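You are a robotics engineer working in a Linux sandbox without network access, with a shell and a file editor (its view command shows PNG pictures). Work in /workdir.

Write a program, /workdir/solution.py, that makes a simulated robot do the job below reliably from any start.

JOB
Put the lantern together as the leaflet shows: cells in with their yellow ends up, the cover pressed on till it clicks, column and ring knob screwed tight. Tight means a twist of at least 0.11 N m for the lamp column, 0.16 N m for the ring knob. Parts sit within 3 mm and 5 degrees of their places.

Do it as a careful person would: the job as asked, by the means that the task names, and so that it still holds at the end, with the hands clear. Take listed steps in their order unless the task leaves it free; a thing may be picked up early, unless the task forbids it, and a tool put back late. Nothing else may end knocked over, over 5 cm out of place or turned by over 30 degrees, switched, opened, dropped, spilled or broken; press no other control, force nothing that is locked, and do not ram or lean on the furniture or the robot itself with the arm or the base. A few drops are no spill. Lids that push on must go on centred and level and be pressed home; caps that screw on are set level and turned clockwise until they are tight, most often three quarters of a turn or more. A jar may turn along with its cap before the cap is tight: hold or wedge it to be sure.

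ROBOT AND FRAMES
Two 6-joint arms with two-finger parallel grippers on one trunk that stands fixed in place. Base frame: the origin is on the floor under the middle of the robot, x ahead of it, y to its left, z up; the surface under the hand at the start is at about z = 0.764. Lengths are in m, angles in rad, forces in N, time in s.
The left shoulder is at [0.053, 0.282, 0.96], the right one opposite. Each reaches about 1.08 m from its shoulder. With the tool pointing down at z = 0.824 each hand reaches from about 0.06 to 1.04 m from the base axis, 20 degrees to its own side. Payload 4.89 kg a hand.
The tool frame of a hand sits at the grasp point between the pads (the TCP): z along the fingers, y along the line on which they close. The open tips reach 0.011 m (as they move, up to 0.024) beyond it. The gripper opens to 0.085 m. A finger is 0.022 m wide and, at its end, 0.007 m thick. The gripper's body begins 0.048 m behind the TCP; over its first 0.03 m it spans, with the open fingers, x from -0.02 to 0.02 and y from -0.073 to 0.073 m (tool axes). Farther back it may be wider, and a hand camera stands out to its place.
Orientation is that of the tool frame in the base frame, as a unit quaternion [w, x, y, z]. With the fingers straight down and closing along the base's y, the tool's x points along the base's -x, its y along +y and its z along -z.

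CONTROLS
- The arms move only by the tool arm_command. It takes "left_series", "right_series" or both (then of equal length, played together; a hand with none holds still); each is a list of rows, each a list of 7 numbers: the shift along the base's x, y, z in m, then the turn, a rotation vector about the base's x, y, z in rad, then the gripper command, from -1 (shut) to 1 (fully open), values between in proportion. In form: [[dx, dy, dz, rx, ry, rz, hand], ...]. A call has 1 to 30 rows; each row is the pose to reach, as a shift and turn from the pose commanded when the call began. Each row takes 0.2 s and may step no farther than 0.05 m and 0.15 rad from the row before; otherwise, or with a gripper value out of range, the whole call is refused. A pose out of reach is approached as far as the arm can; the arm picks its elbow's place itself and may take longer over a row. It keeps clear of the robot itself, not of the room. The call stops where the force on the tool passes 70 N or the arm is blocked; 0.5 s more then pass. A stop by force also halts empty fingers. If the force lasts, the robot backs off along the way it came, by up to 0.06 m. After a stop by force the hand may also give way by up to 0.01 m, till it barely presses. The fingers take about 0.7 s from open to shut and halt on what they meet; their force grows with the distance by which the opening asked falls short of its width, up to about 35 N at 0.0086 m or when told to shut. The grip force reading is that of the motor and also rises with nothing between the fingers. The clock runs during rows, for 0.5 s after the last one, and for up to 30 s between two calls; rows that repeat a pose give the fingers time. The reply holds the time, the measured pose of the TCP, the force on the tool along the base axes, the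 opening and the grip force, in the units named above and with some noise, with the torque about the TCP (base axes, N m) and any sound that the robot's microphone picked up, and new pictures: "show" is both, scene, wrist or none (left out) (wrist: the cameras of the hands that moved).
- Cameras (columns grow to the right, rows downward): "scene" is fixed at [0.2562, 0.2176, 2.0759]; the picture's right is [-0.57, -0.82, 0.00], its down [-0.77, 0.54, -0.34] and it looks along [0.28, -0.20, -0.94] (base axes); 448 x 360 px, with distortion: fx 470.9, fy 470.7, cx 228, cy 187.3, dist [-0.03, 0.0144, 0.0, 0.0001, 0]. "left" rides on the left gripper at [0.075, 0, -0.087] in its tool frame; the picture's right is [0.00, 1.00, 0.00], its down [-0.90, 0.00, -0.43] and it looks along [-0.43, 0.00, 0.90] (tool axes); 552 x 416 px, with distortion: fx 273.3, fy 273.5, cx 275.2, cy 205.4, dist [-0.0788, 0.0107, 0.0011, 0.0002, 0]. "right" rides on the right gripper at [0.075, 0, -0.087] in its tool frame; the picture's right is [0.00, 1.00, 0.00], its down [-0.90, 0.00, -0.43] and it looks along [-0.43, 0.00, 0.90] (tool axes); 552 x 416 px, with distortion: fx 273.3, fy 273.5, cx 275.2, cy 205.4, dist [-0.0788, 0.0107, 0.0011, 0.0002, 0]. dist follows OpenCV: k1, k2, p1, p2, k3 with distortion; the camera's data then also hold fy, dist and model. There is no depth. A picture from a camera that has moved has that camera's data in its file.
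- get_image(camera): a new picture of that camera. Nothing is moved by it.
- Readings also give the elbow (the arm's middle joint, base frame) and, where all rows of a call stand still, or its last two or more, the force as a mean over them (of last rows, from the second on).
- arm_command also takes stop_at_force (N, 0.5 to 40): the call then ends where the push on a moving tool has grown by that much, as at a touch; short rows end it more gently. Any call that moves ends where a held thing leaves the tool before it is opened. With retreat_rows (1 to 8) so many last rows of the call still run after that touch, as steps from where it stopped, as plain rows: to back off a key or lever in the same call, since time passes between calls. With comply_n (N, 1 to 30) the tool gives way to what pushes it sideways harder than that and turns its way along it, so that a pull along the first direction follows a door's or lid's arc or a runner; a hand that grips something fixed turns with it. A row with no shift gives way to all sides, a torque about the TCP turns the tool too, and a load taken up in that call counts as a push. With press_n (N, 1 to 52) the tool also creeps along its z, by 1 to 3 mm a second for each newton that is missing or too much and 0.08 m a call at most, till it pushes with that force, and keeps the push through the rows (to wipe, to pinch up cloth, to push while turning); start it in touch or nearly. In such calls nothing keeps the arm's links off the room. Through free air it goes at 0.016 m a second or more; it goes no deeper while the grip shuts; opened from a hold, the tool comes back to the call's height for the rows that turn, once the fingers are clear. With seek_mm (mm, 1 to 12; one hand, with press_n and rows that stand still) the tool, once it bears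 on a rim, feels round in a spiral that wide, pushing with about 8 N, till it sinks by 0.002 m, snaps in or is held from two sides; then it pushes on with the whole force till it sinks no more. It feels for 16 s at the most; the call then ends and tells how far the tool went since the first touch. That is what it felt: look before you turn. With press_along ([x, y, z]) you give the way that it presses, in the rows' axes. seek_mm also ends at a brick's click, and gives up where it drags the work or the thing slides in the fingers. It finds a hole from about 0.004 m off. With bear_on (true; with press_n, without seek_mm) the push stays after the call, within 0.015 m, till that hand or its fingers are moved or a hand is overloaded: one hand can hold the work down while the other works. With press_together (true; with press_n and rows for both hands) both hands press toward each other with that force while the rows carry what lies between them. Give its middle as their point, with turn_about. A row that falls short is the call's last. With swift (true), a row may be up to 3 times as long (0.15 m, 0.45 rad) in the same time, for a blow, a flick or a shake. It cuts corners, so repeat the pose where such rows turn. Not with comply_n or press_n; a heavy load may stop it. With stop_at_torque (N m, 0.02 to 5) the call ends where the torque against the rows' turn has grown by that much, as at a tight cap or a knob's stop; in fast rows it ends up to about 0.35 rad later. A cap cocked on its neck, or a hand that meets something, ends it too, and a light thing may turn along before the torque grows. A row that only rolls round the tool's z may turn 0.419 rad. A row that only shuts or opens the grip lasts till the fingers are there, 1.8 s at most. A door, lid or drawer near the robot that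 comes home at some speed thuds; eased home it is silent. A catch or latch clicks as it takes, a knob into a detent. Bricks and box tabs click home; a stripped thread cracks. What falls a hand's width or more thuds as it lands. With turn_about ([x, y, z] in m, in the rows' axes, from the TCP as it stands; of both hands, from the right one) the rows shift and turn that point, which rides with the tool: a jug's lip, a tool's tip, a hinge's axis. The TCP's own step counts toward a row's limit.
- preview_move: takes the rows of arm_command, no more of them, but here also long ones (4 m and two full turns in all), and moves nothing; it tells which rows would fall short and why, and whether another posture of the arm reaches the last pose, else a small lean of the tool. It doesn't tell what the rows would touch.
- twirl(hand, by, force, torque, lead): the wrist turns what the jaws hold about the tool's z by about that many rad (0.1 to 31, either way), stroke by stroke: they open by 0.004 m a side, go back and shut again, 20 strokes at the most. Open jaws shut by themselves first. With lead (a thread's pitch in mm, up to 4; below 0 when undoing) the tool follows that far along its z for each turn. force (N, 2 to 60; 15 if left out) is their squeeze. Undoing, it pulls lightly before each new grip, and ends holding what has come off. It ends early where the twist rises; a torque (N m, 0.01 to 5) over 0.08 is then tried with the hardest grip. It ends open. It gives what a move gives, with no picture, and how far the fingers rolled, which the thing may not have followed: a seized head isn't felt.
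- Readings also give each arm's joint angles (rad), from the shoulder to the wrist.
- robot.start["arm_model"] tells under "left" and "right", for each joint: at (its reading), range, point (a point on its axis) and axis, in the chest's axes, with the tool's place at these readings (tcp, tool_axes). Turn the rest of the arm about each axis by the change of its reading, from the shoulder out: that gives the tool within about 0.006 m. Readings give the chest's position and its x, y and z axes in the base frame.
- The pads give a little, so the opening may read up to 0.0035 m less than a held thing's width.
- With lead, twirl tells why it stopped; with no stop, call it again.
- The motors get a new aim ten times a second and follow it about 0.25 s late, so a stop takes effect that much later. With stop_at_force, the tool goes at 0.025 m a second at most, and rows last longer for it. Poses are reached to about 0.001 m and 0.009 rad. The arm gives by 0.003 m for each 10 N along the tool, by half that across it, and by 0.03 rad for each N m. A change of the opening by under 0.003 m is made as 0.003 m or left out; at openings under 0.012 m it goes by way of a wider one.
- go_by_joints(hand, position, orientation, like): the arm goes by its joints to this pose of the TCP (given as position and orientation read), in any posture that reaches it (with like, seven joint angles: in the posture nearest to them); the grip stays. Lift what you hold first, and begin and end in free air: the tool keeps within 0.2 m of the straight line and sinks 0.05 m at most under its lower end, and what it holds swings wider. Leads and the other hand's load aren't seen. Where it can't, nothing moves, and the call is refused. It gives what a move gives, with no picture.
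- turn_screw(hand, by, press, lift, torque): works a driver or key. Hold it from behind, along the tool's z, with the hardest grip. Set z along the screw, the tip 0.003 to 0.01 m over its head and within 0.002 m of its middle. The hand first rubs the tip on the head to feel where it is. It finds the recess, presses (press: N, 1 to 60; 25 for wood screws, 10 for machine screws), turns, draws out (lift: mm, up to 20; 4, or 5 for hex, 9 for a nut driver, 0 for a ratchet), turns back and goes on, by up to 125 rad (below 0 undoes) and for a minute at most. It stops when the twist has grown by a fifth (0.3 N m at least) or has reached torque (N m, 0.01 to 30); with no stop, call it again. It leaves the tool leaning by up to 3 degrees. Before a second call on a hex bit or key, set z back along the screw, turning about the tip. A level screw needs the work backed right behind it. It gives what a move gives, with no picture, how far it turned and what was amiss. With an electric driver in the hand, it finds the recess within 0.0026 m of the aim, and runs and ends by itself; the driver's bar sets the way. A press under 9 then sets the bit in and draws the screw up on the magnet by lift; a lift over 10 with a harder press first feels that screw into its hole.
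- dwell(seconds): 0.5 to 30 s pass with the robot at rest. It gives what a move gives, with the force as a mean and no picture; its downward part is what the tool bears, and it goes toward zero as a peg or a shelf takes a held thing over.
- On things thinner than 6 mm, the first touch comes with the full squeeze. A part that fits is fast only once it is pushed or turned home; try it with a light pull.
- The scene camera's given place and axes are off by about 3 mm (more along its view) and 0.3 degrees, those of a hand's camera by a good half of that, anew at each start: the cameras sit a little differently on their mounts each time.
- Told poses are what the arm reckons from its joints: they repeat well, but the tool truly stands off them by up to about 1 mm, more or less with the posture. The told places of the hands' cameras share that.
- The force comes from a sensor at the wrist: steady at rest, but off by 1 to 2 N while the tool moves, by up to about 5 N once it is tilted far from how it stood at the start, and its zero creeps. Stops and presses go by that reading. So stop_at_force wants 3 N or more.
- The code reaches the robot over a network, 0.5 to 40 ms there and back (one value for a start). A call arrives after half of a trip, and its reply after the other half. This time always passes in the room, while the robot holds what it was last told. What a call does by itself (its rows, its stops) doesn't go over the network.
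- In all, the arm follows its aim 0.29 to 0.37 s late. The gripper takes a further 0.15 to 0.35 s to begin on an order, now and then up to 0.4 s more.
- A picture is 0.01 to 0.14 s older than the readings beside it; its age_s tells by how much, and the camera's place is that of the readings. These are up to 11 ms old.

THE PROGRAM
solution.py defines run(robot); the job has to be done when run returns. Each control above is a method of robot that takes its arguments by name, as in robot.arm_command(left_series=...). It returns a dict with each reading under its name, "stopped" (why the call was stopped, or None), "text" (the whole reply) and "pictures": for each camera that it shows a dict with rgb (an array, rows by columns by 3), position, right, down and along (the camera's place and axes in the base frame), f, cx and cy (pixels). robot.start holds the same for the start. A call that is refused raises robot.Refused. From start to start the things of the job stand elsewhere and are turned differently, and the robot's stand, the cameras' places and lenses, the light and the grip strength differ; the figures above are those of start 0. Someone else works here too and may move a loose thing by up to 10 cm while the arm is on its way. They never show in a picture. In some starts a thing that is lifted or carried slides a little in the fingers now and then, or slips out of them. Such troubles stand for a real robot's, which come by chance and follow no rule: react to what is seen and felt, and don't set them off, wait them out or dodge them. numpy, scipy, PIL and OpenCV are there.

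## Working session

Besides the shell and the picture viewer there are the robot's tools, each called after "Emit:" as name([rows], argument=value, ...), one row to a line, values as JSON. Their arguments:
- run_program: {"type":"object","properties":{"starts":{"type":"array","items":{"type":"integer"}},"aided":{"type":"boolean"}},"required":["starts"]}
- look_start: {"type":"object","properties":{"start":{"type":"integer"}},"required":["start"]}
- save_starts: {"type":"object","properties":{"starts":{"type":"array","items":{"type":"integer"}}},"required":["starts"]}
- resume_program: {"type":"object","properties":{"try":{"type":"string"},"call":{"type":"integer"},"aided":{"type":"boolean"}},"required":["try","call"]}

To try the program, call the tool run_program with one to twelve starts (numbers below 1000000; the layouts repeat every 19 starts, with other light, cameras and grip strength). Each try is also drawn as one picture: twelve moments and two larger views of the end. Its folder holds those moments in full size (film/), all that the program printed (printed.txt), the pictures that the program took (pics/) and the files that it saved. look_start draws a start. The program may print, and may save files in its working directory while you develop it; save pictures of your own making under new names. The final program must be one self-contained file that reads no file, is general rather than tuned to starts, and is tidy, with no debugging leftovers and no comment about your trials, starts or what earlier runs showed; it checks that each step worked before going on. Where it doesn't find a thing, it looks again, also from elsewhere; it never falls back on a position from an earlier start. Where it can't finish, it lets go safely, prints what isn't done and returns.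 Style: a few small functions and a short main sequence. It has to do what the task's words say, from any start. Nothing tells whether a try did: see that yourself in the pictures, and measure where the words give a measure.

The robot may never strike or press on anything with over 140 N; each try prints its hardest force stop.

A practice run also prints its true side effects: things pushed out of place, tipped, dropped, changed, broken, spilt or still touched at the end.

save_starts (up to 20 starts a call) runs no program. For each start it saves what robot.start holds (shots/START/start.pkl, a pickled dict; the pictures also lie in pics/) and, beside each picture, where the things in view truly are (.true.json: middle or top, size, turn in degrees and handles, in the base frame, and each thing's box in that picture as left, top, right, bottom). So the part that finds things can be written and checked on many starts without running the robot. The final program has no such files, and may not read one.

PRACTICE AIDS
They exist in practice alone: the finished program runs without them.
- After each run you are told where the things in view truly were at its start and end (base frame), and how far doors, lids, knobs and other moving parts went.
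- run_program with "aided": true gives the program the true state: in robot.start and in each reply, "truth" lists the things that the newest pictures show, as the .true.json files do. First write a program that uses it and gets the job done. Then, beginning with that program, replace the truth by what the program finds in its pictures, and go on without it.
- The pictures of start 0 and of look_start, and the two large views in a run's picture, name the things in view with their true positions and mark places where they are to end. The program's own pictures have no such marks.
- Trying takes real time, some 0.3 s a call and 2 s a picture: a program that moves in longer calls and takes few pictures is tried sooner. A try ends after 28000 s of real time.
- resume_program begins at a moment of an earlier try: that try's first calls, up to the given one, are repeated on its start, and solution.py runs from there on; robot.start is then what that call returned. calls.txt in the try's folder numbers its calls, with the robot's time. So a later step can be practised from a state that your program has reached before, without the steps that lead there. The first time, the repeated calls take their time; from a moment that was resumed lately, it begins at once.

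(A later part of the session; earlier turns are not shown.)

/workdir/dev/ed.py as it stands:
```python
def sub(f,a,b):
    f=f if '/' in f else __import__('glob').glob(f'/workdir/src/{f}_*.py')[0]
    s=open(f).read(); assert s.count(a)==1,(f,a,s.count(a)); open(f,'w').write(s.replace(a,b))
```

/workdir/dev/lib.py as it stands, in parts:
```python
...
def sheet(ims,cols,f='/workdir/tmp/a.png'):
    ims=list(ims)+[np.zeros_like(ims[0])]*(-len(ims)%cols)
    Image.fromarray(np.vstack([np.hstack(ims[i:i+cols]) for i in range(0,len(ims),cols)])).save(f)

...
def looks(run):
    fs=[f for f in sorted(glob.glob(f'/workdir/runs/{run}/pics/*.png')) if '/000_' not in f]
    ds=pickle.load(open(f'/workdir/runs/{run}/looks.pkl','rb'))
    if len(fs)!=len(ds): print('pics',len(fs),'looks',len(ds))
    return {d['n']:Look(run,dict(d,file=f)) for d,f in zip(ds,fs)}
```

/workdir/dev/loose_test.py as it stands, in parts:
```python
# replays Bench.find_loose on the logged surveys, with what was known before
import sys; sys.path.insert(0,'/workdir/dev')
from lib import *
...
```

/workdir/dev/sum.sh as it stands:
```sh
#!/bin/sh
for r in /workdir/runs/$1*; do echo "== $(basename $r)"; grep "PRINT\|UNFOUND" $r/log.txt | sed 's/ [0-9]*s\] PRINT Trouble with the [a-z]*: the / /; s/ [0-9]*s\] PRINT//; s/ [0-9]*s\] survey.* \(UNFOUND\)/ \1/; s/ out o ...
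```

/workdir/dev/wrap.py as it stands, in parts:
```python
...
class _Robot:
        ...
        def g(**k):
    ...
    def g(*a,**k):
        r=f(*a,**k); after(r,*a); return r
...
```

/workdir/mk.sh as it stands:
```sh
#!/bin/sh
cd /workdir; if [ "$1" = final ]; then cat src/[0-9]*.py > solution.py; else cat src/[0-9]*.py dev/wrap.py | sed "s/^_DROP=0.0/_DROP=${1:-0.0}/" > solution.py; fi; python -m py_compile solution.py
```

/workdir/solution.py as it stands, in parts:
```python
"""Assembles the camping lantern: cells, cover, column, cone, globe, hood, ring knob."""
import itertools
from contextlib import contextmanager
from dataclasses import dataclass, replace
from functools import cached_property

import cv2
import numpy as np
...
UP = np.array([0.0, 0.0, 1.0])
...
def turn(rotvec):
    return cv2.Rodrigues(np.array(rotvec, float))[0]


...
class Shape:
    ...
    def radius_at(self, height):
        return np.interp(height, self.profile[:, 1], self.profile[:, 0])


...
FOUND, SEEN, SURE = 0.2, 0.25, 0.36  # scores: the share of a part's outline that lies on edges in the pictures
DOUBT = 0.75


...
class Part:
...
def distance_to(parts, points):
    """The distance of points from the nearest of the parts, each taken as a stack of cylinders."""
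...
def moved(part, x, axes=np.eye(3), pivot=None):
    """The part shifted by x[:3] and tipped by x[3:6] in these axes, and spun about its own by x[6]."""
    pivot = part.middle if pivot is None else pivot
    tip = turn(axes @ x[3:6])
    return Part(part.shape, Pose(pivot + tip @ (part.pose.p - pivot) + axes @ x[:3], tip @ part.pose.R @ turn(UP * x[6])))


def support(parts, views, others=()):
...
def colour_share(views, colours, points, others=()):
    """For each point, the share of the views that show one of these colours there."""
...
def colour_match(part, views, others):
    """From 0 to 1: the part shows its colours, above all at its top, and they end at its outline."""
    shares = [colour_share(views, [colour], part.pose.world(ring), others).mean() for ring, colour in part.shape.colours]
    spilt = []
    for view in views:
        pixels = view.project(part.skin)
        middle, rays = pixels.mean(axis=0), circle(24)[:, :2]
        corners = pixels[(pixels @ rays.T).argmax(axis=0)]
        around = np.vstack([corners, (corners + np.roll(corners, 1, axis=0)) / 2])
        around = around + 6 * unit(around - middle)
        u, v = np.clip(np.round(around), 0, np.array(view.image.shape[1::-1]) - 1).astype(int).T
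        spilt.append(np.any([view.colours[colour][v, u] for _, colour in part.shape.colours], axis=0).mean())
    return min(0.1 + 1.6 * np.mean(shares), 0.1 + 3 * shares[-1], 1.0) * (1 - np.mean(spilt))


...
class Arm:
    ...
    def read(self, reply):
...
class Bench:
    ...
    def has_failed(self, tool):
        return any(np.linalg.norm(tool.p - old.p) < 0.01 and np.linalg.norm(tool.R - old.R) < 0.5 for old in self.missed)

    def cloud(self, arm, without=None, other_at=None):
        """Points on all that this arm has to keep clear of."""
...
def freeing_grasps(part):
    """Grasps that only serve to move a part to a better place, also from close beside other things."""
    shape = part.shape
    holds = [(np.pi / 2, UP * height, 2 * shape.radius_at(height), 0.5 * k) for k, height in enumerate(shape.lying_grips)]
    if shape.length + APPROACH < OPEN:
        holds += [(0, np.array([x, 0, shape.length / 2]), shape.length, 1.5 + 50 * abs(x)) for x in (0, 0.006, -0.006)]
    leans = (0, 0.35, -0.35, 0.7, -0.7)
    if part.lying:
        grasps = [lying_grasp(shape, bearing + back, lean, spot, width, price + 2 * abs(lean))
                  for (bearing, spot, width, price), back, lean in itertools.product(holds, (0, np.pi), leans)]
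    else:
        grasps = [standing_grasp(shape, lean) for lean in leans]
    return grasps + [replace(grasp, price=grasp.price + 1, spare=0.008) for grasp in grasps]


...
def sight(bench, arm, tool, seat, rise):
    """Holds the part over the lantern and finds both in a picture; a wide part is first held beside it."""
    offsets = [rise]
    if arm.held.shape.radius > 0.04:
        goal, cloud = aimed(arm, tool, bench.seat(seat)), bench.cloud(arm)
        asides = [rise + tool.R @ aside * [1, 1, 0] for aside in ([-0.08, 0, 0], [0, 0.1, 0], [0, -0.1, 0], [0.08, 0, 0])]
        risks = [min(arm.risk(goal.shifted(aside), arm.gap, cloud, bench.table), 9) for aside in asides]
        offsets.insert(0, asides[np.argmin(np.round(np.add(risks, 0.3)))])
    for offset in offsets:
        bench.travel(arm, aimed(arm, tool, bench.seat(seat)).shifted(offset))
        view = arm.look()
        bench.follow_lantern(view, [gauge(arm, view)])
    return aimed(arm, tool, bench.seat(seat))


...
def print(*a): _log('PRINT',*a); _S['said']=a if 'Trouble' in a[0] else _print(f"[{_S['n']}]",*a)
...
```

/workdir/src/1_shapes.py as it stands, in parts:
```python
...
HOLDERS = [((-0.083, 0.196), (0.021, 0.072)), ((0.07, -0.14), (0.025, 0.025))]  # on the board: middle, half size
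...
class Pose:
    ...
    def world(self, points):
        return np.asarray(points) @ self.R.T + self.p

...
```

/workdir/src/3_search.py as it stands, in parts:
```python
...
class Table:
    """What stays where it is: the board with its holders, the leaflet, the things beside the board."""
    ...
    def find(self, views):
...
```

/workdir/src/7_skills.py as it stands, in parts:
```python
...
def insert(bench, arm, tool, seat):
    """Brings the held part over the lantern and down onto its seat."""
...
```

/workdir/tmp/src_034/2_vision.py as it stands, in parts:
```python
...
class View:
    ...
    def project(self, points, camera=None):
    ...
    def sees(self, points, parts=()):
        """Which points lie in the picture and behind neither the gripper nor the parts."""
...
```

View /workdir/tmp/a.png

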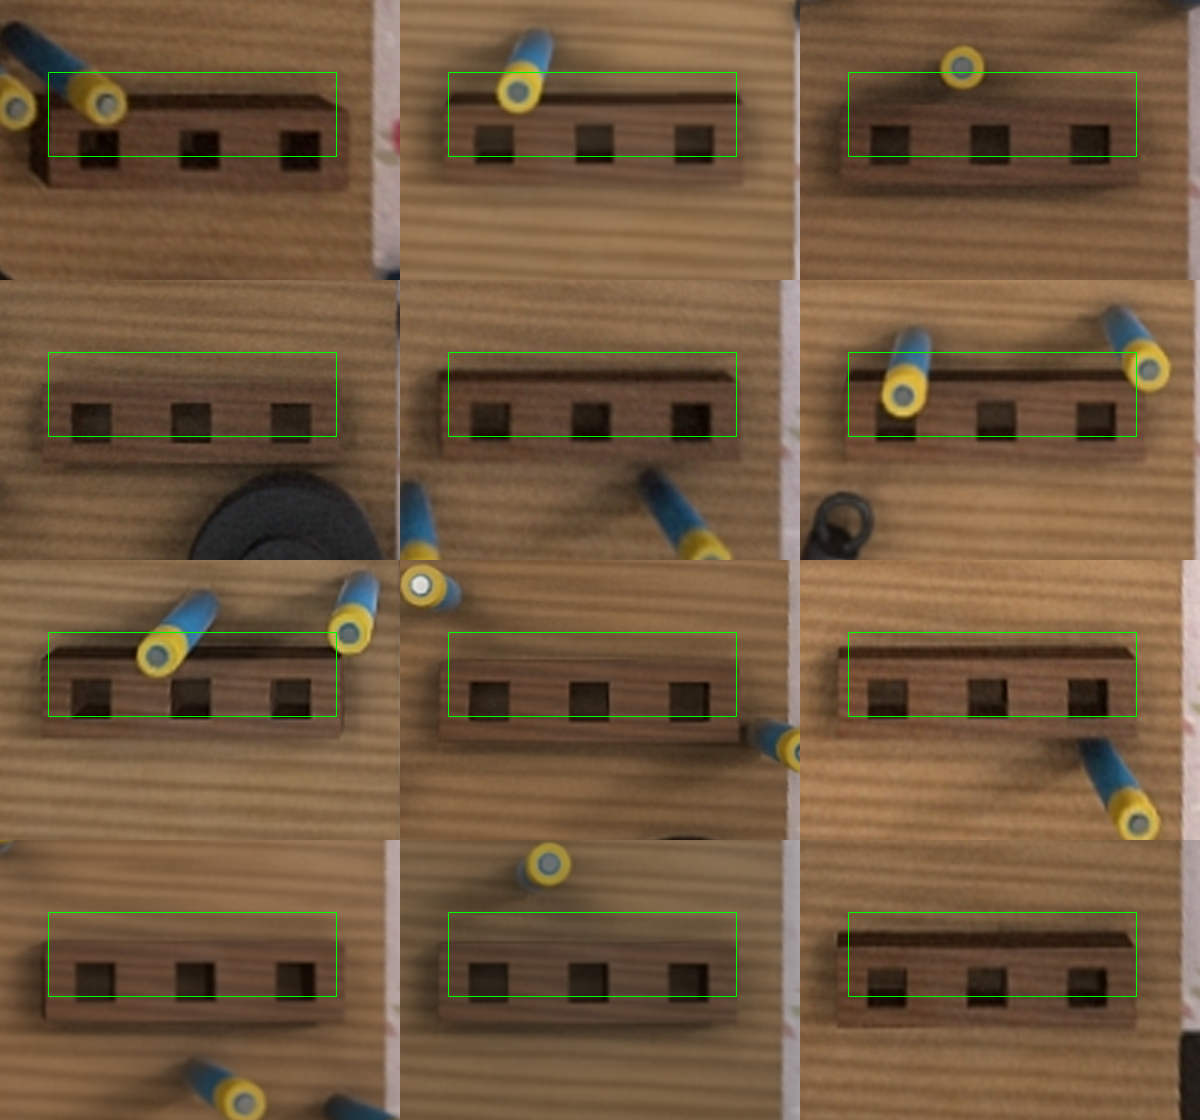

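```bash
cd /workdir && python - <<'EOF'
import sys; sys.path.insert(0,'dev')
from ed import sub
sub('1','''HOLDERS = [((-0.083, 0.196), (0.021, 0.072)), ((0.07, -0.14), (0.025, 0.025))]  # on the board: middle, half size''','''HOLDERS = [((-0.069, 0.196), (0.023, 0.078)), ((0.071, -0.139), (0.025, 0.025))]  # on the board: middle, half size''')
EOF
cat > tmp/t.py <<'EOF'
import sys; sys.path.insert(0,'/workdir/dev')
from lib import *
ims=[]
for run in ['035_start79','035_start69','035_start70','035_start71','035_start72','035_start73']:
  L=looks(run); last=list(L.values()); V=[l.view for l in last[:8]]; t=Table(); t.find(V)
  fix={s:[l.fix for l in last if l.side==s][-1] for s in('left','right')}
  for l,v in zip(last,V): v.camera=v.told@Pose(*fix[l.side])
  for (mx,my),(hx,hy) in HOLDERS:
    X,Y=np.meshgrid(mx+np.arange(-0.05,0.0499,0.0005),my+np.arange(-0.09,0.0899,0.0005),indexing='ij')
    P=t.board.world(np.c_[X.ravel(),Y.ravel(),np.full(X.size,0.016)]); g=P[::97]
    v=max(V,key=lambda v:(v.sees(g).sum(),-np.linalg.norm(v.camera.p-g.mean(0))))
    im=cv2.remap(v.lens['rgb'],v.project(P).reshape(*X.shape,2).astype(np.float32),None,cv2.INTER_CUBIC)
    f=lambda x,y:(int((y+0.09)/0.0005),int((x+0.05)/0.0005))
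    cv2.rectangle(im,f(-hx,-hy),f(hx,hy),(0,255,0),1); ims.append(im)
sheet(ims[::2]+ims[1::2],3)
EOF
OMP_NUM_THREADS=1 python tmp/t.py
```

```text
(no output)
```

View /workdir/tmp/a.png

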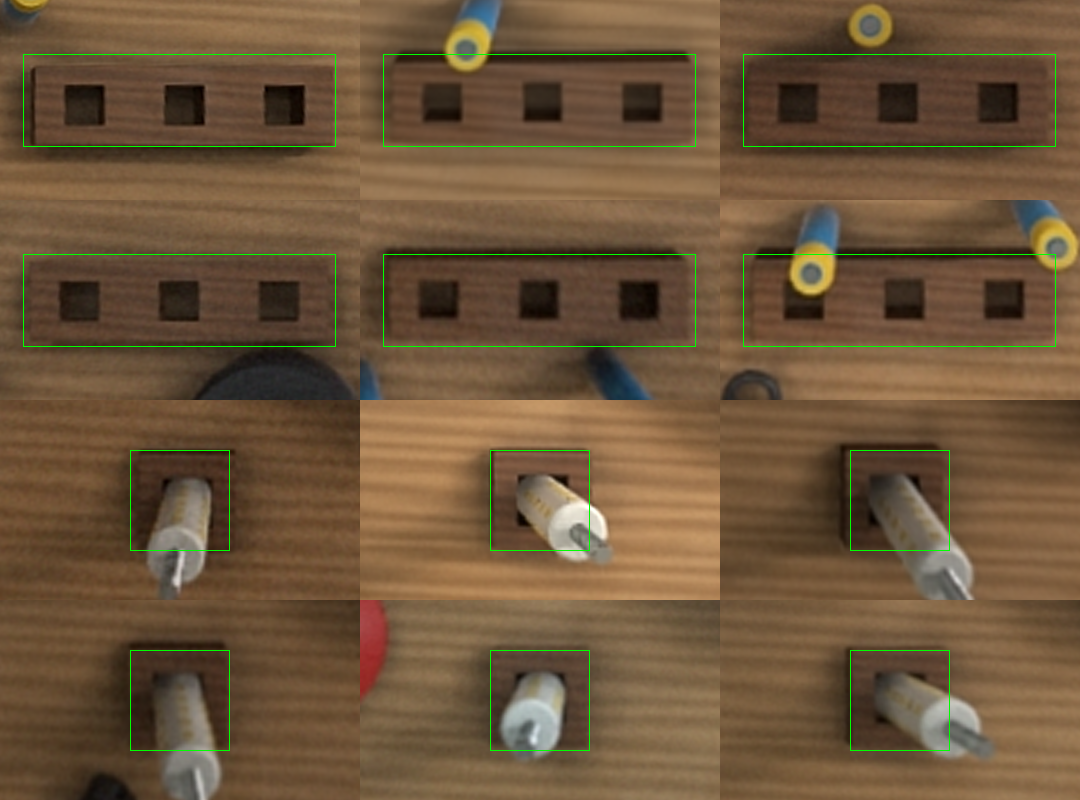

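```bash
cd /workdir && python - <<'EOF'
import sys; sys.path.insert(0,'dev')
from ed import sub
sub('1','''((0.071, -0.139), (0.025, 0.025))]  # on the board: middle, half size''','''((0.071, -0.139), (0.027, 0.027))]  # middle and half size''')
sub('3','''    """The best of the fits that are not the same thing seen twice; each vain try at one counts against it."""
    fits = [replace(fit, score=fit.score * DOUBT ** sum(distance_to([fit], tool.p) < 0.015 for tool in missed))
            for fit in fits]
''','''    """The best of the fits that are not the same thing seen twice; vain tries to take one count against it."""
    tries = [sum(distance_to([fit], tool.p) < 0.015 for tool in missed) for fit in fits]
    fits = [replace(fit, score=fit.score * DOUBT ** min(vain, 2)) for fit, vain in zip(fits, tries)]
''')
EOF
./mk.sh final; awk 'length>120{print FILENAME":"FNR": "length}' src/*.py; python -m pyflakes solution.py 2>&1 | head; for s in 69 71 72 73 75 76 78 80; do dev/sum.sh 035_start$s 500; done | grep -v '^$'
```

```text
src/2_vision.py:196: 122
src/3_search.py:148: 121
src/5_bench.py:38: 121
src/6_plans.py:61: 122
src/7_skills.py:96: 122
python3.13: No module named pyflakes
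== 035_start69
[54 cell slipped. [81 fingers met something over the cell. [276 column slipped. [381 hood slipped. [427 knob slipped. [501 The lantern is together. 
== 035_start71
[370 The lantern is together. 
== 035_start72
[74 cell slipped. [309 knob slipped. [457 The lantern is together. 
== 035_start73
[95 cell slipped. [232 cone slipped. [397 The lantern is together. 
== 035_start75
[112 cover slipped. [139 cover is no longer where it was. [256 globe slipped. [338 knob slipped. [456 The lantern is together. 
== 035_start76
[144 cover is no longer where it was. [363 The lantern is together. 
== 035_start78
[80 cell slipped. [138 cover is no longer where it was. [180 cover slipped. [402 The lantern is together. 
== 035_start80
[118 cover slipped. [203 cone is no longer where it was. [240 cone slipped. [308 globe slipped. [352 hood slipped. [438 knob is no longer where it was. [486 knob slipped. [578 The lantern is together. 
```

```bash
cd /workdir && cat > tmp/e.py <<'EOF'
import sys; sys.path.insert(0,'dev')
from ed import sub
sub('2','''    tip = turn(axes @ x[3:6])
    return Part(part.shape, Pose(pivot + tip @ (part.pose.p - pivot) + axes @ x[:3], tip @ part.pose.R @ turn(UP * x[6])))
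''','''    tip = turn(axes @ x[3:6])
    foot = pivot + tip @ (part.pose.p - pivot) + axes @ x[:3]
    return Part(part.shape, Pose(foot, tip @ part.pose.R @ turn(UP * x[6])))
''')
sub('3','''    shares = [colour_share(views, [colour], part.pose.world(ring), others).mean() for ring, colour in part.shape.colours]
''','''    shares = [colour_share(views, [colour], part.pose.world(ring), others).mean()
              for ring, colour in part.shape.colours]
''')
sub('5','''        return any(np.linalg.norm(tool.p - old.p) < 0.01 and np.linalg.norm(tool.R - old.R) < 0.5 for old in self.missed)
''','''        return any(np.linalg.norm(tool.p - old.p) < 0.01 and np.linalg.norm(tool.R - old.R) < 0.5
                   for old in self.missed)
''')
sub('6','''    holds = [(np.pi / 2, UP * height, 2 * shape.radius_at(height), 0.5 * k) for k, height in enumerate(shape.lying_grips)]
''','''    holds = [(np.pi / 2, UP * height, 2 * shape.radius_at(height), 0.5 * k)
             for k, height in enumerate(shape.lying_grips)]
''')
sub('7','''        asides = [rise + tool.R @ aside * [1, 1, 0] for aside in ([-0.08, 0, 0], [0, 0.1, 0], [0, -0.1, 0], [0.08, 0, 0])]
''','''        asides = [rise + tool.R @ aside * [1, 1, 0]
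                  for aside in ([-0.08, 0, 0], [0, 0.1, 0], [0, -0.1, 0], [0.08, 0, 0])]
''')
sub('1','''"""Assembles the camping lantern: cells, cover, column, cone, globe, hood, ring knob."""
''','''"""Assembles the camping lantern: cells, cover, column, cone, globe, hood, ring knob.

The parts are found by fitting their outlines to the hand cameras' pictures. Each is taken, stood up if it lies,
lowered onto its seat by touch, made fast and looked at. After any trouble the bench is surveyed anew.
The main sequence is `run`, at the end.
"""
''')
sub('1','''DOUBT = 0.75
''','''DOUBT = 0.75  # what is left of a score when something speaks against the fit
''')
EOF
python tmp/e.py; ./mk.sh final; cat > dev/unused.py <<'EOF'
import ast,collections
src=open('/workdir/solution.py').read(); t=ast.parse(src)
loads=collections.Counter([n.id for n in ast.walk(t) if isinstance(n,ast.Name) and isinstance(n.ctx,ast.Load)]+[n.attr for n in ast.walk(t) if isinstance(n,ast.Attribute) and isinstance(n.ctx,ast.Load)])
for n in ast.walk(t):
    if isinstance(n,(ast.FunctionDef,ast.ClassDef)) and not loads[n.name] and not n.name.startswith('__'): print('unused def',n.name)
    if isinstance(n,ast.Attribute) and isinstance(n.ctx,ast.Store) and not loads[n.attr]: print('unused attr',n.attr)
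    if isinstance(n,ast.alias) and not loads[n.asname or n.name]: print('unused import',n.name)
    if isinstance(n,ast.Name) and isinstance(n.ctx,ast.Store) and not loads[n.id] and n.id!='_': print('unused name',n.id)
    if isinstance(n,ast.FunctionDef):
        l={m.id for m in ast.walk(n) if isinstance(m,ast.Name) and isinstance(m.ctx,ast.Load)}
        s={m.id for m in ast.walk(n) if isinstance(m,ast.Name) and isinstance(m.ctx,ast.Store)}|{a.arg for a in n.args.args}
        if s-l-{'_','self'}: print(n.name,s-l-{'_','self'})
        if n.end_lineno-n.lineno>27: print('long',n.name,n.end_lineno-n.lineno)
print(len(src.splitlines()),'lines; longest',max(map(len,src.splitlines())))
EOF
python dev/unused.py; grep -n "truth\|open(" solution.py; cp -r src tmp/src_036
```

```text
long outline 30
long adjust 29
unused def run
1559 lines; longest 120
```

Emit:
run_program(starts=[200,201,202,203,204,205,206,207,208,209,210,211])

```text
start 200: the program ran to its end; ended at 736 s after 363 calls; force stops 0; side effects: none; picture: runs/036_start200/film.png
truly, at the start (base frame, m): rechargeable cell middle [0.776, 0.26, 0.804], turned -57.0 degrees; rechargeable cell middle [0.65, 0.066, 0.804], turned -141.0 degrees; rechargeable cell middle [0.676, 0.168, 0.804], turned -140.0 degrees; reflector cone middle [0.892, -0.298, 0.781], turned -82.0 degrees; lantern globe middle [0.614, -0.233, 0.817], turned -90.0 degrees; lantern hood middle [0.762, -0.157, 0.785], turned 1.0 degrees; battery cover middle [0.904, 0.069, 0.802], turned 174.0 degrees; lamp column middle [0.863, -0.17, 0.829], turned -90.0 degrees; ring knob middle [0.922, -0.055, 0.786], turned -54.0 degrees; lantern base middle [0.783, -0.03, 0.796], turned -90.0 degrees; lantern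 parts board middle [0.793, -0.03, 0.776], turned -90.0 degrees
truly, at the end (base frame, m): reflector cone middle [0.786, -0.031, 0.87], turned -82.0 degrees; lantern globe middle [0.786, -0.031, 0.897], turned -75.0 degrees; lantern hood middle [0.786, -0.031, 0.951], turned 8.0 degrees; battery cover middle [0.786, -0.032, 0.843], turned 150.0 degrees; ring knob middle [0.786, -0.032, 0.986], turned 84.0 degrees
truly, parts that move: right tool box catch turns from 0 (shut) to 100 (open) degrees: 0 at the start, 0 to 0 on the way, 0 at the end; spray bottle trigger turns from 0 (shut) to 20 (open) degrees: -0 at the start, -0 to -0 on the way, -0 at the end
Trouble with the cover: the cover is no longer where it was.
The lantern is together.

start 201: the program ran to its end; ended at 742 s after 375 calls; force stops 0; side effects: none; picture: runs/036_start201/film.png
truly, at the start (base frame, m): rechargeable cell middle [0.56, 0.326, 0.804], turned 56.0 degrees; rechargeable cell middle [0.594, 0.052, 0.804], turned -40.0 degrees; rechargeable cell middle [0.49, 0.162, 0.773], turned -88.0 degrees; reflector cone middle [0.561, -0.079, 0.781], turned 24.0 degrees; lantern globe middle [0.645, -0.045, 0.819], turned -153.0 degrees; lantern hood middle [0.589, -0.234, 0.784], turned 49.0 degrees; battery cover middle [0.704, 0.192, 0.802], turned -75.0 degrees; lamp column middle [0.763, -0.07, 0.829], turned -90.0 degrees; ring knob middle [0.813, -0.053, 0.786], turned -168.0 degrees; lantern base middle [0.683, 0.07, 0.796], turned -90.0 degrees; lantern parts board middle [0.693, 0.07, 0.776], turned -90.0 degrees
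truly, at the end (base frame, m): reflector cone middle [0.685, 0.07, 0.87], turned 7.0 degrees; lantern globe middle [0.685, 0.07, 0.897], turned -151.0 degrees; battery cover middle [0.685, 0.07, 0.843], turned -80.0 degrees; lamp column middle [0.685, 0.07, 0.919], turned -74.0 degrees; ring knob middle [0.685, 0.07, 0.986], turned -81.0 degrees; right tool box catch middle [0.688, -0.577, 0.896], turned to 0.0 degrees (shut 0.0, open 100.0); yellow t-shirt middle [0.412, -0.7, 0.786], its own corners (two of the hem, then the upper outer ends) [[0.361, -0.723, 0.767], [0.416, -0.694, 0.766], [0.444, -0.762, 0.765], [0.368, -0.585, 0.765]], the middle of its top edge [0.457, -0.665, 0.766], 22% lying open
truly, parts that move: right tool box catch turns from 0 (shut) to 100 (open) degrees: 0 at the start, 0 to 0 on the way, 0 at the end; tool box lid turns from 0 (shut) to 105 (open) degrees: -0 at the start, -0 to -0 on the way, -0 at the end; left tool box catch turns from 0 (shut) to 100 (open) degrees: 0 at the start, 0 to 0 on the way, 0 at the end
The lantern is together.

start 202: the program ran to its end; ended at 1036 s after 521 calls; force stops 0; side effects: none; picture: runs/036_start202/film.png
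truly, at the start (base frame, m): rechargeable cell middle [0.559, 0.457, 0.773], turned -1.0 degrees; rechargeable cell middle [0.578, 0.284, 0.804], turned -64.0 degrees; rechargeable cell middle [0.488, 0.321, 0.773], turned -87.0 degrees; reflector cone middle [0.631, 0.012, 0.781], turned -23.0 degrees; lantern globe middle [0.753, -0.149, 0.819], turned 39.0 degrees; lantern hood middle [0.571, -0.158, 0.785], turned 177.0 degrees; battery cover middle [0.799, 0.365, 0.802], turned 66.0 degrees; lamp column middle [0.763, -0.02, 0.829], turned -90.0 degrees; ring knob middle [0.835, 0.214, 0.786], turned -85.0 degrees; lantern base middle [0.683, 0.12, 0.796], turned -90.0 degrees; lantern parts board middle [0.693, 0.12, 0.776], turned -90.0 degrees; blue cloth middle [0.85, 0.595, 0.776], its own corners [[0.805, 0.643, 0.767], [0.801, 0.634, 0.773], [0.785, 0.624, 0.773], [0.803, 0.642, 0.785]], 29% lying open
truly, at the end (base frame, m): lantern globe middle [0.683, 0.121, 0.897], turned 51.0 degrees; lantern hood middle [0.683, 0.121, 0.951], turned 177.0 degrees; battery cover middle [0.683, 0.12, 0.843], turned 39.0 degrees; ring knob middle [0.683, 0.12, 0.986], turned -95.0 degrees; right tool box catch middle [0.688, -0.527, 0.896], turned to 0.0 degrees (shut 0.0, open 100.0); yellow t-shirt middle [0.412, -0.65, 0.786], its own corners (two of the hem, then the upper outer ends) [[0.361, -0.673, 0.767], [0.416, -0.644, 0.766], [0.444, -0.712, 0.765], [0.368, -0.535, 0.765]], the middle of its top edge [0.457, -0.615, 0.766], 22% lying open
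truly, parts that move: right tool box catch turns from 0 (shut) to 100 (open) degrees: 0 at the start, 0 to 0 on the way, 0 at the end; tool box lid turns from 0 (shut) to 105 (open) degrees: -0 at the start, -0 to -0 on the way, -0 at the end; left tool box catch turns from 0 (shut) to 100 (open) degrees: 0 at the start, 0 to 0 on the way, 0 at the end
Trouble with the cell: the cell slipped out of the fingers.
Trouble with the cell: the cell slipped out of the fingers.
Trouble with the knob: the knob slipped out of the fingers.
The lantern is together.

start 203: the program ran to its end; ended at 735 s after 363 calls; force stops 0; side effects: none; picture: runs/036_start203/film.png
truly, at the start (base frame, m): rechargeable cell middle [0.646, 0.217, 0.804], turned 169.0 degrees; rechargeable cell middle [0.641, 0.022, 0.804], turned -26.0 degrees; rechargeable cell middle [0.686, 0.101, 0.804], turned 38.0 degrees; reflector cone middle [0.635, -0.257, 0.781], turned -2.0 degrees; lantern globe middle [0.973, -0.307, 0.817], turned 90.0 degrees; lantern hood middle [0.707, -0.36, 0.785], turned 69.0 degrees; battery cover middle [0.897, 0.122, 0.802], turned 45.0 degrees; lamp column middle [0.863, -0.22, 0.829], turned -90.0 degrees; ring knob middle [0.781, -0.258, 0.786], turned -169.0 degrees; lantern base middle [0.783, -0.08, 0.796], turned -90.0 degrees; lantern parts board middle [0.793, -0.08, 0.776], turned -90.0 degrees
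truly, at the end (base frame, m): reflector cone middle [0.784, -0.08, 0.87], turned -37.0 degrees; lantern globe middle [0.784, -0.081, 0.897], turned 101.0 degrees; lantern hood middle [0.784, -0.081, 0.951], turned 92.0 degrees; battery cover middle [0.784, -0.08, 0.843], turned 17.0 degrees; lamp column middle [0.784, -0.08, 0.919], turned -81.0 degrees; ring knob middle [0.784, -0.08, 0.986], turned 66.0 degrees
truly, parts that move: right tool box catch turns from 0 (shut) to 100 (open) degrees: 0 at the start, 0 to 0 on the way, 0 at the end
Trouble with the cone: the cone slipped out of the fingers.
The lantern is together.

start 204: the program ran to its end; ended at 786 s after 397 calls; force stops 0; side effects: none; picture: runs/036_start204/film.png
truly, at the start (base frame, m): rechargeable cell middle [0.666, 0.41, 0.773], turned 1.0 degrees; rechargeable cell middle [0.666, 0.135, 0.804], turned -30.0 degrees; rechargeable cell middle [0.759, 0.151, 0.804], turned 68.0 degrees; reflector cone middle [0.632, -0.06, 0.781], turned -32.0 degrees; lantern globe middle [0.756, -0.08, 0.819], turned 76.0 degrees; lantern hood middle [0.738, -0.239, 0.784], turned -122.0 degrees; battery cover middle [0.797, 0.313, 0.802], turned 150.0 degrees; lamp column middle [0.863, -0.07, 0.829], turned -90.0 degrees; ring knob middle [0.928, -0.113, 0.786], turned 58.0 degrees; right tool box catch middle [0.788, -0.577, 0.896], turned to 0.0 degrees (shut 0.0, open 100.0); rubber mallet middle [0.81, -0.4, 0.793], turned 6.0 degrees; lantern base middle [0.783, 0.07, 0.796], turned -90.0 degrees
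truly, at the end (base frame, m): reflector cone middle [0.783, 0.071, 0.87], turned -49.0 degrees; lantern globe middle [0.783, 0.071, 0.897], turned 82.0 degrees; lantern hood middle [0.783, 0.071, 0.951], turned -109.0 degrees; battery cover middle [0.783, 0.071, 0.843], turned 148.0 degrees; lamp column middle [0.783, 0.071, 0.919], turned -74.0 degrees; ring knob middle [0.783, 0.071, 0.986], turned 66.0 degrees; yellow t-shirt middle [0.512, -0.7, 0.786], its own corners (two of the hem, then the upper outer ends) [[0.461, -0.723, 0.767], [0.516, -0.694, 0.766], [0.544, -0.762, 0.765], [0.468, -0.585, 0.765]], the middle of its top edge [0.557, -0.665, 0.766], 22% lying open; right tool box catch middle [0.788, -0.577, 0.896], turned to 0.0 degrees (shut 0.0, open 100.0)
truly, parts that move: right tool box catch turns from 0 (shut) to 100 (open) degrees: 0 at the start, 0 to 0 on the way, 0 at the end; tool box lid turns from 0 (shut) to 105 (open) degrees: -0 at the start, -0 to -0 on the way, -0 at the end
Trouble with the cell: the cell slipped out of the fingers.
Trouble with the cover: the cover is no longer where it was.
The lantern is together.

start 205: the program ran to its end; ended at 752 s after 375 calls; force stops 0; side effects: none; picture: runs/036_start205/film.png
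truly, at the start (base frame, m): rechargeable cell middle [0.663, 0.252, 0.804], turned 47.0 degrees; rechargeable cell middle [0.669, 0.126, 0.804], turned 111.0 degrees; rechargeable cell middle [0.492, 0.019, 0.773], turned 89.0 degrees; reflector cone middle [0.57, -0.136, 0.781], turned -101.0 degrees; lantern globe middle [0.574, -0.042, 0.819], turned 93.0 degrees; lantern hood middle [0.733, -0.246, 0.785], turned 110.0 degrees; battery cover middle [0.781, 0.182, 0.802], turned 144.0 degrees; lamp column middle [0.763, -0.12, 0.829], turned -90.0 degrees; ring knob middle [0.818, 0.063, 0.786], turned -69.0 degrees; lantern base middle [0.683, 0.02, 0.796], turned -90.0 degrees; lantern parts board middle [0.693, 0.02, 0.776], turned -90.0 degrees; blue cloth middle [0.85, 0.495, 0.776], its own corners [[0.805, 0.544, 0.767], [0.8, 0.534, 0.773], [0.785, 0.524, 0.773], [0.802, 0.542, 0.785]], 29% lying open
truly, at the end (base frame, m): reflector cone middle [0.683, 0.019, 0.87], turned -136.0 degrees; lantern globe middle [0.682, 0.019, 0.897], turned 87.0 degrees; lantern hood middle [0.683, 0.019, 0.951], turned 129.0 degrees; battery cover middle [0.682, 0.019, 0.843], turned 130.0 degrees; lamp column middle [0.682, 0.019, 0.919], turned -82.0 degrees; ring knob middle [0.682, 0.019, 0.986], turned 56.0 degrees; yellow t-shirt middle [0.412, -0.75, 0.786], its own corners (two of the hem, then the upper outer ends) [[0.361, -0.773, 0.767], [0.416, -0.744, 0.766], [0.444, -0.812, 0.765], [0.368, -0.635, 0.765]], the middle of its top edge [0.457, -0.715, 0.766], 22% lying open
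truly, parts that move: right tool box catch turns from 0 (shut) to 100 (open) degrees: 0 at the start, 0 to 0 on the way, 0 at the end; left tool box catch turns from 0 (shut) to 100 (open) degrees: 0 at the start, 0 to 0 on the way, 0 at the end; tool box lid turns from 0 (shut) to 105 (open) degrees: -0 at the start, -0 to -0 on the way, -0 at the end; spray bottle trigger turns from 0 (shut) to 20 (open) degrees: -0 at the start, -0 to -0 on the way, -0 at the end
The lantern is together.

start 206: the program ran to its end; ended at 727 s after 350 calls; force stops 0; side effects: none; picture: runs/036_start206/film.png
truly, at the start (base frame, m): rechargeable cell middle [0.578, 0.179, 0.804], turned 178.0 degrees; rechargeable cell middle [0.589, 0.073, 0.804], turned 40.0 degrees; rechargeable cell middle [0.486, -0.023, 0.773], turned -90.0 degrees; reflector cone middle [0.662, -0.25, 0.781], turned -13.0 degrees; lantern globe middle [0.576, -0.259, 0.819], turned -57.0 degrees; lantern hood middle [0.591, -0.374, 0.785], turned -74.0 degrees; battery cover middle [0.796, 0.091, 0.802], turned 95.0 degrees; lamp column middle [0.763, -0.22, 0.829], turned -90.0 degrees; ring knob middle [0.68, 0.036, 0.786], turned -114.0 degrees; blue cloth middle [0.85, 0.395, 0.776], its own corners [[0.805, 0.444, 0.767], [0.8, 0.434, 0.773], [0.785, 0.424, 0.773], [0.802, 0.442, 0.785]], 29% lying open; lantern base middle [0.683, -0.08, 0.796], turned -90.0 degrees; lantern parts board middle [0.693, -0.08, 0.776], turned -90.0 degrees; rubber mallet middle [0.71, -0.55, 0.793], turned 6.0 degrees; teal cloth middle [0.985, 0.389, 0.785], its own corners [[1.015, 0.406, 0.767], [1.05, 0.326, 0.776], [0.944, 0.27, 0.769], [0.951, 0.487, 0.77]], 30% lying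 open
truly, at the end (base frame, m): reflector cone middle [0.684, -0.082, 0.87], turned 122.0 degrees; lantern globe middle [0.685, -0.08, 0.897], turned -42.0 degrees; lantern hood middle [0.684, -0.081, 0.951], turned -50.0 degrees; battery cover middle [0.684, -0.081, 0.843], turned 82.0 degrees; lamp column middle [0.684, -0.081, 0.919], turned -76.0 degrees; ring knob middle [0.684, -0.081, 0.986], turned 45.0 degrees; clear screwdriver middle [0.633, 0.704, 0.77], turned -87.0 degrees
truly, parts that move: right tool box catch turns from 0 (shut) to 100 (open) degrees: 0 at the start, 0 to 0 on the way, 0 at the end; spray bottle trigger turns from 0 (shut) to 20 (open) degrees: -0 at the start, -0 to -0 on the way, -0 at the end
Trouble with the globe: the globe is no longer where it was.
The lantern is together.

start 207: the program ran to its end; ended at 684 s after 330 calls; force stops 0; side effects: none; picture: runs/036_start207/film.png
truly, at the start (base frame, m): rechargeable cell middle [0.572, 0.299, 0.804], turned 131.0 degrees; rechargeable cell middle [0.574, 0.049, 0.804], turned -90.0 degrees; rechargeable cell middle [0.582, 0.216, 0.804], turned -117.0 degrees; reflector cone middle [0.648, -0.116, 0.781], turned -16.0 degrees; lantern globe middle [0.739, -0.179, 0.819], turned 82.0 degrees; lantern hood middle [0.609, -0.269, 0.785], turned -22.0 degrees; battery cover middle [0.786, 0.263, 0.802], turned -157.0 degrees; lamp column middle [0.763, -0.12, 0.829], turned -90.0 degrees; ring knob middle [0.817, -0.052, 0.786], turned 11.0 degrees; lantern base middle [0.683, 0.02, 0.796], turned -90.0 degrees; blue cloth middle [0.85, 0.495, 0.776], its own corners [[0.805, 0.543, 0.767], [0.801, 0.534, 0.773], [0.785, 0.524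, 0.773], [0.803, 0.542, 0.785]], 29% lying open; lantern parts board middle [0.693, 0.02, 0.776], turned -90.0 degrees; white side panel middle [0.802, 0.757, 0.871], turned -77.0 degrees; rubber mallet middle [0.71, -0.45, 0.793], turned 6.0 degrees; teal cloth middle [0.985, 0.488, 0.785], its own corners [[1.015, 0.506, 0.767], [1.05, 0.426, 0.776], [0.944, 0.369, 0.769], [0.951, 0.587, 0.77]], 30% lying open
truly, at the end (base frame, m): reflector cone middle [0.681, 0.02, 0.87], turned -30.0 degrees; lantern globe middle [0.681, 0.02, 0.897], turned 99.0 degrees; lantern hood middle [0.681, 0.02, 0.951], turned 4.0 degrees; battery cover middle [0.681, 0.02, 0.843], turned -166.0 degrees; lamp column middle [0.681, 0.019, 0.919], turned -123.0 degrees; ring knob middle [0.681, 0.019, 0.986], turned 90.0 degrees; yellow t-shirt middle [0.412, -0.75, 0.786], its own corners (two of the hem, then the upper outer ends) [[0.361, -0.773, 0.767], [0.416, -0.744, 0.766], [0.444, -0.812, 0.765], [0.368, -0.635, 0.765]], the middle of its top edge [0.457, -0.715, 0.766], 22% lying open
truly, parts that move: right tool box catch turns from 0 (shut) to 100 (open) degrees: 0 at the start, 0 to 0 on the way, 0 at the end; spray bottle trigger turns from 0 (shut) to 20 (open) degrees: -0 at the start, -0 to -0 on the way, -0 at the end; left tool box catch turns from 0 (shut) to 100 (open) degrees: 0 at the start, 0 to 0 on the way, 0 at the end; tool box lid turns from 0 (shut) to 105 (open) degrees: -0 at the start, -0 to -0 on the way, -0 at the end
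Trouble with the cover: the cover is no longer where it was.
The lantern is together.

start 208: the program ran to its end; ended at 781 s after 395 calls; force stops 0; side effects: none; picture: runs/036_start208/film.png
truly, at the start (base frame, m): rechargeable cell middle [0.741, 0.207, 0.804], turned -54.0 degrees; rechargeable cell middle [0.755, -0.005, 0.804], turned -129.0 degrees; rechargeable cell middle [0.669, 0.04, 0.804], turned 70.0 degrees; reflector cone middle [0.652, -0.272, 0.781], turned 40.0 degrees; lantern globe middle [0.946, -0.318, 0.819], turned -122.0 degrees; lantern hood middle [0.623, -0.155, 0.784], turned 160.0 degrees; battery cover middle [0.842, 0.167, 0.802], turned 104.0 degrees; lamp column middle [0.863, -0.22, 0.829], turned -90.0 degrees; ring knob middle [0.944, -0.171, 0.786], turned -15.0 degrees; lantern base middle [0.783, -0.08, 0.796], turned -90.0 degrees; lantern parts board middle [0.793, -0.08, 0.776], turned -90.0 degrees
truly, at the end (base frame, m): reflector cone middle [0.785, -0.08, 0.87], turned 6.0 degrees; lantern globe middle [0.785, -0.081, 0.897], turned -107.0 degrees; lantern hood middle [0.785, -0.08, 0.951], turned 152.0 degrees; battery cover middle [0.785, -0.081, 0.843], turned 83.0 degrees; lamp column middle [0.785, -0.081, 0.919], turned -74.0 degrees; ring knob middle [0.785, -0.081, 0.986], turned 94.0 degrees
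truly, parts that move: right tool box catch turns from 0 (shut) to 100 (open) degrees: 0 at the start, 0 to 0 on the way, 0 at the end; spray bottle trigger turns from 0 (shut) to 20 (open) degrees: -0 at the start, -0 to -0 on the way, -0 at the end
Trouble with the cell: the cell slipped out of the fingers.
Trouble with the cone: the cone slipped out of the fingers.
The lantern is together.

start 209: the program ran to its end; ended at 724 s after 358 calls; force stops 0; side effects: none; picture: runs/036_start209/film.png
truly, at the start (base frame, m): rechargeable cell middle [0.655, 0.222, 0.804], turned -17.0 degrees; rechargeable cell middle [0.492, -0.015, 0.773], turned 89.0 degrees; rechargeable cell middle [0.476, 0.144, 0.773], turned 89.0 degrees; reflector cone middle [0.601, -0.188, 0.781], turned 16.0 degrees; lantern globe middle [0.77, -0.302, 0.819], turned -84.0 degrees; lantern hood middle [0.586, -0.284, 0.785], turned -77.0 degrees; battery cover middle [0.782, 0.173, 0.802], turned -64.0 degrees; lamp column middle [0.763, -0.17, 0.829], turned -90.0 degrees; ring knob middle [0.818, -0.199, 0.786], turned -32.0 degrees; rubber mallet middle [0.71, -0.5, 0.793], turned 6.0 degrees; right tool box catch middle [0.688, -0.677, 0.896], turned to 0.0 degrees (shut 0.0, open 100.0); left tool box catch middle [0.912, -0.677, 0.896], turned to 0.0 degrees (shut 0.0, open 100.0); lantern base middle [0.683, -0.03, 0.796], turned -90.0 degrees; lantern parts board middle [0.693, -0.03, 0.776], turned -90.0 degrees
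truly, at the end (base frame, m): reflector cone middle [0.684, -0.03, 0.87], turned 16.0 degrees; lantern globe middle [0.684, -0.03, 0.897], turned -72.0 degrees; lantern hood middle [0.684, -0.03, 0.951], turned -64.0 degrees; battery cover middle [0.684, -0.031, 0.843], turned -79.0 degrees; lamp column middle [0.684, -0.031, 0.919], turned -88.0 degrees; ring knob middle [0.684, -0.031, 0.986], turned 92.0 degrees; yellow t-shirt middle [0.412, -0.8, 0.786], its own corners (two of the hem, then the upper outer ends) [[0.361, -0.823, 0.767], [0.416, -0.794, 0.766], [0.444, -0.862, 0.765], [0.368, -0.685, 0.765]], the middle of its top edge [0.457, -0.765, 0.766], 22% lying open
truly, parts that move: right tool box catch turns from 0 (shut) to 100 (open) degrees: 0 at the start, 0 to 0 on the way, 0 at the end; left tool box catch turns from 0 (shut) to 100 (open) degrees: 0 at the start, 0 to 0 on the way, 0 at the end; spray bottle trigger turns from 0 (shut) to 20 (open) degrees: -0 at the start, -0 to -0 on the way, -0 at the end
The lantern is together.

start 210: the program ran to its end; ended at 711 s after 341 calls; force stops 0; side effects: none; picture: runs/036_start210/film.png
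truly, at the start (base frame, m): rechargeable cell middle [0.791, 0.295, 0.804], turned -34.0 degrees; rechargeable cell middle [0.649, 0.115, 0.804], turned 75.0 degrees; rechargeable cell middle [0.772, 0.221, 0.804], turned 48.0 degrees; reflector cone middle [0.675, -0.08, 0.781], turned -90.0 degrees; lantern globe middle [0.857, -0.185, 0.819], turned -177.0 degrees; lantern hood middle [0.634, -0.205, 0.785], turned -110.0 degrees; battery cover middle [0.89, 0.21, 0.802], turned -109.0 degrees; lamp column middle [0.863, -0.12, 0.829], turned -90.0 degrees; ring knob middle [0.936, -0.132, 0.786], turned -3.0 degrees; lantern base middle [0.783, 0.02, 0.796], turned -90.0 degrees; lantern parts board middle [0.793, 0.02, 0.776], turned -90.0 degrees
truly, at the end (base frame, m): reflector cone middle [0.782, 0.019, 0.87], turned -104.0 degrees; lantern globe middle [0.782, 0.019, 0.897], turned -158.0 degrees; lantern hood middle [0.782, 0.019, 0.951], turned -86.0 degrees; battery cover middle [0.782, 0.02, 0.843], turned -118.0 degrees; lamp column middle [0.782, 0.02, 0.919], turned -151.0 degrees; ring knob middle [0.782, 0.02, 0.986], turned 52.0 degrees; yellow t-shirt middle [0.512, -0.75, 0.786], its own corners (two of the hem, then the upper outer ends) [[0.461, -0.773, 0.767], [0.516, -0.744, 0.766], [0.544, -0.812, 0.765], [0.468, -0.635, 0.765]], the middle of its top edge [0.557, -0.715, 0.766], 22% lying open
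truly, parts that move: right tool box catch turns from 0 (shut) to 100 (open) degrees: 0 at the start, 0 to 0 on the way, 0 at the end; tool box lid turns from 0 (shut) to 105 (open) degrees: -0 at the start, -0 to -0 on the way, -0 at the end; left tool box catch turns from 0 (shut) to 100 (open) degrees: 0 at the start, 0 to 0 on the way, 0 at the end
The lantern is together.

start 211: the program ran to its end; ended at 652 s after 302 calls; force stops 0; side effects: none; picture: runs/036_start211/film.png
truly, at the start (base frame, m): rechargeable cell middle [0.901, 0.256, 0.804], turned 84.0 degrees; rechargeable cell middle [0.658, -0.078, 0.804], turned -49.0 degrees; rechargeable cell middle [0.668, 0.139, 0.804], turned -5.0 degrees; reflector cone middle [0.629, -0.299, 0.781], turned -104.0 degrees; lantern globe middle [0.862, -0.346, 0.817], turned -141.0 degrees; lantern hood middle [0.737, -0.341, 0.784], turned -101.0 degrees; battery cover middle [0.91, -0.059, 0.802], turned -170.0 degrees; lamp column middle [0.863, -0.17, 0.829], turned -90.0 degrees; ring knob middle [0.905, 0.087, 0.786], turned -142.0 degrees; lantern base middle [0.783, -0.03, 0.796], turned -90.0 degrees; lantern parts board middle [0.793, -0.03, 0.776], turned -90.0 degrees
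truly, at the end (base frame, m): reflector cone middle [0.785, -0.031, 0.87], turned -119.0 degrees; lantern globe middle [0.785, -0.03, 0.897], turned -114.0 degrees; lantern hood middle [0.785, -0.03, 0.951], turned -86.0 degrees; battery cover middle [0.785, -0.03, 0.843], turned 178.0 degrees; lamp column middle [0.785, -0.03, 0.919], turned -94.0 degrees; ring knob middle [0.785, -0.03, 0.986], turned -93.0 degrees
truly, parts that move: right tool box catch turns from 0 (shut) to 100 (open) degrees: 0 at the start, 0 to 0 on the way, 0 at the end; spray bottle trigger turns from 0 (shut) to 20 (open) degrees: -0 at the start, -0 to -0 on the way, -0 at the end
The lantern is together.
```

View /workdir/runs/036_start201/film.png

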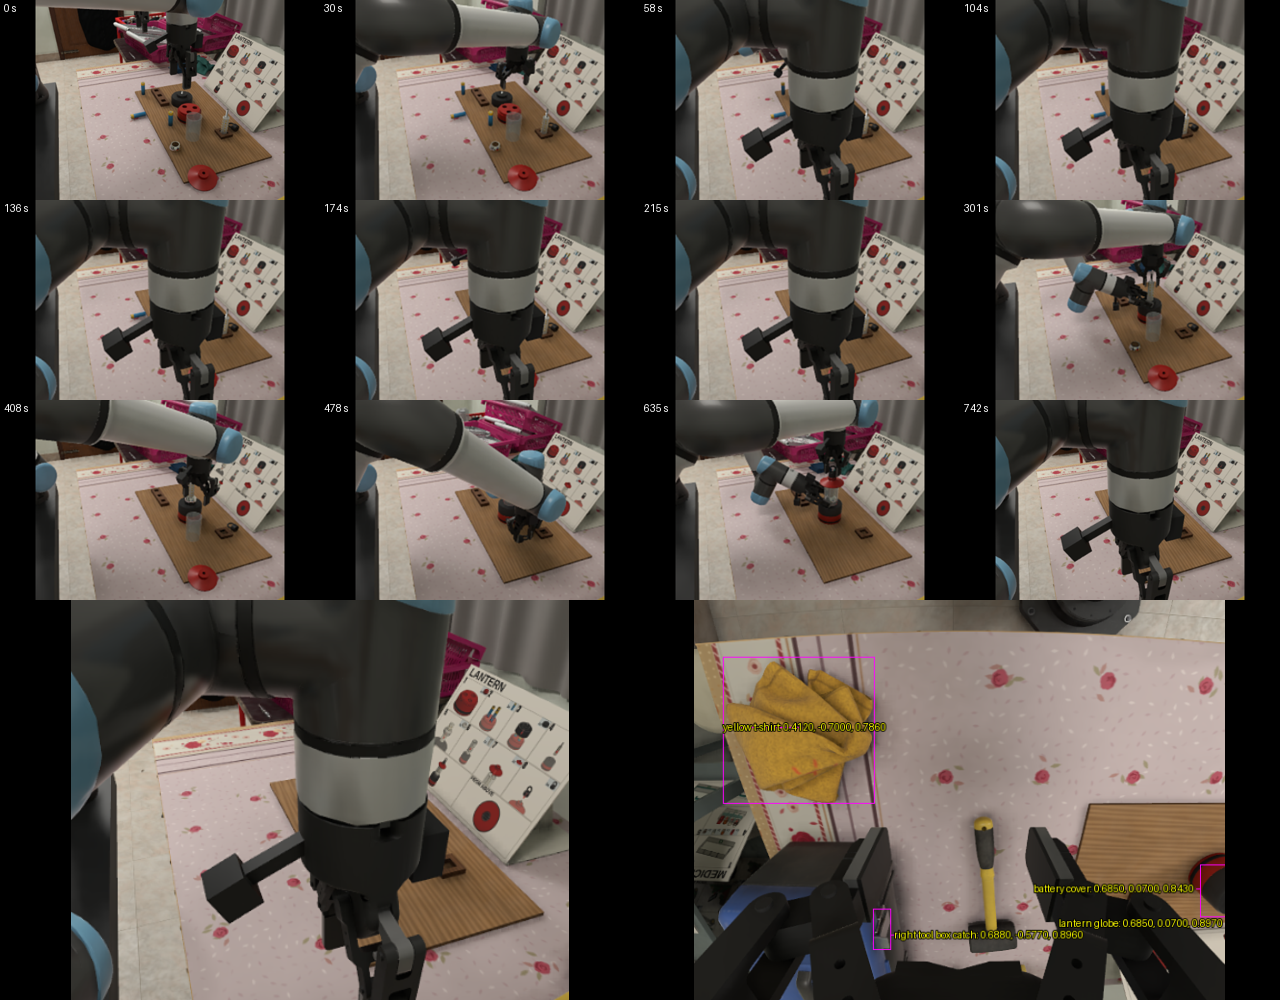

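```bash
cd /workdir && ls runs/036_start202 runs/036_start202/film; head -c 1500 runs/036_start202/calls.txt; ls runs/036_start202/pics | wc -l; df -h /workdir | tail -1
```

```text
runs/036_start202:
calls.txt
film
film.png
pics
printed.txt
solution.py

runs/036_start202/film:
00_0s.png
01_25s.png
02_59s.png
03_107s.png
04_165s.png
05_207s.png
06_300s.png
07_373s.png
08_572s.png
09_724s.png
10_966s.png
11_1036s.png
1 4.2 s arm_command
2 5.9 s arm_command
3 5.9 s get_image
4 8.0 s arm_command
5 8.0 s get_image
6 10.0 s arm_command
7 10.0 s get_image
8 12.1 s arm_command
9 12.1 s get_image
10 16.1 s arm_command
11 18.4 s arm_command
12 18.4 s get_image
13 20.5 s arm_command
14 20.6 s get_image
15 22.5 s arm_command
16 22.5 s get_image
17 24.6 s arm_command
18 24.7 s get_image
19 31.3 s arm_command
20 31.3 s get_image
21 35.4 s arm_command
22 36.3 s arm_command
23 36.4 s get_image
24 37.3 s arm_command
25 39.0 s arm_command
26 39.0 s get_image
27 42.1 s arm_command
28 42.2 s get_image
29 48.7 s arm_command
30 54.0 s arm_command
31 54.0 s get_image
32 58.2 s arm_command
33 59.1 s arm_command
34 59.1 s get_image
35 60.0 s arm_command
36 61.7 s arm_command
37 61.7 s get_image
38 64.9 s arm_command
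39 64.9 s get_image
40 93.6 s arm_command
41 93.6 s get_image
42 95.9 s arm_command
43 96.0 s get_image
44 98.1 s arm_command
45 98.1 s get_image
46 100.2 s arm_command
47 100.3 s get_image
48 103.8 s arm_command
49 106.5 s arm_command
50 106.6 s get_image
51 108.9 s arm_command
52 108.9 s get_image
53 112.0 s arm_command
54 112.0 s get_image
55 114.1 s arm_command
56 114.2 s get_image
57 127.3 s arm_command
58 129.0 s arm_command
59 131.8 s arm_command
60 132.7 s arm_command
61 132.7 s get_image
62 133.8 s arm_command
63 133.9 s get_image
64 135.8 s arm_command
65 137.2 s arm_command
66 138.1 s arm_command
67 139.1 s arm_command
68 140.4 s arm_command
69 141.3 s arm_command
70 142.4 s arm_command
7214
/dev/vda        252G  5.7G   76G   7% /
```

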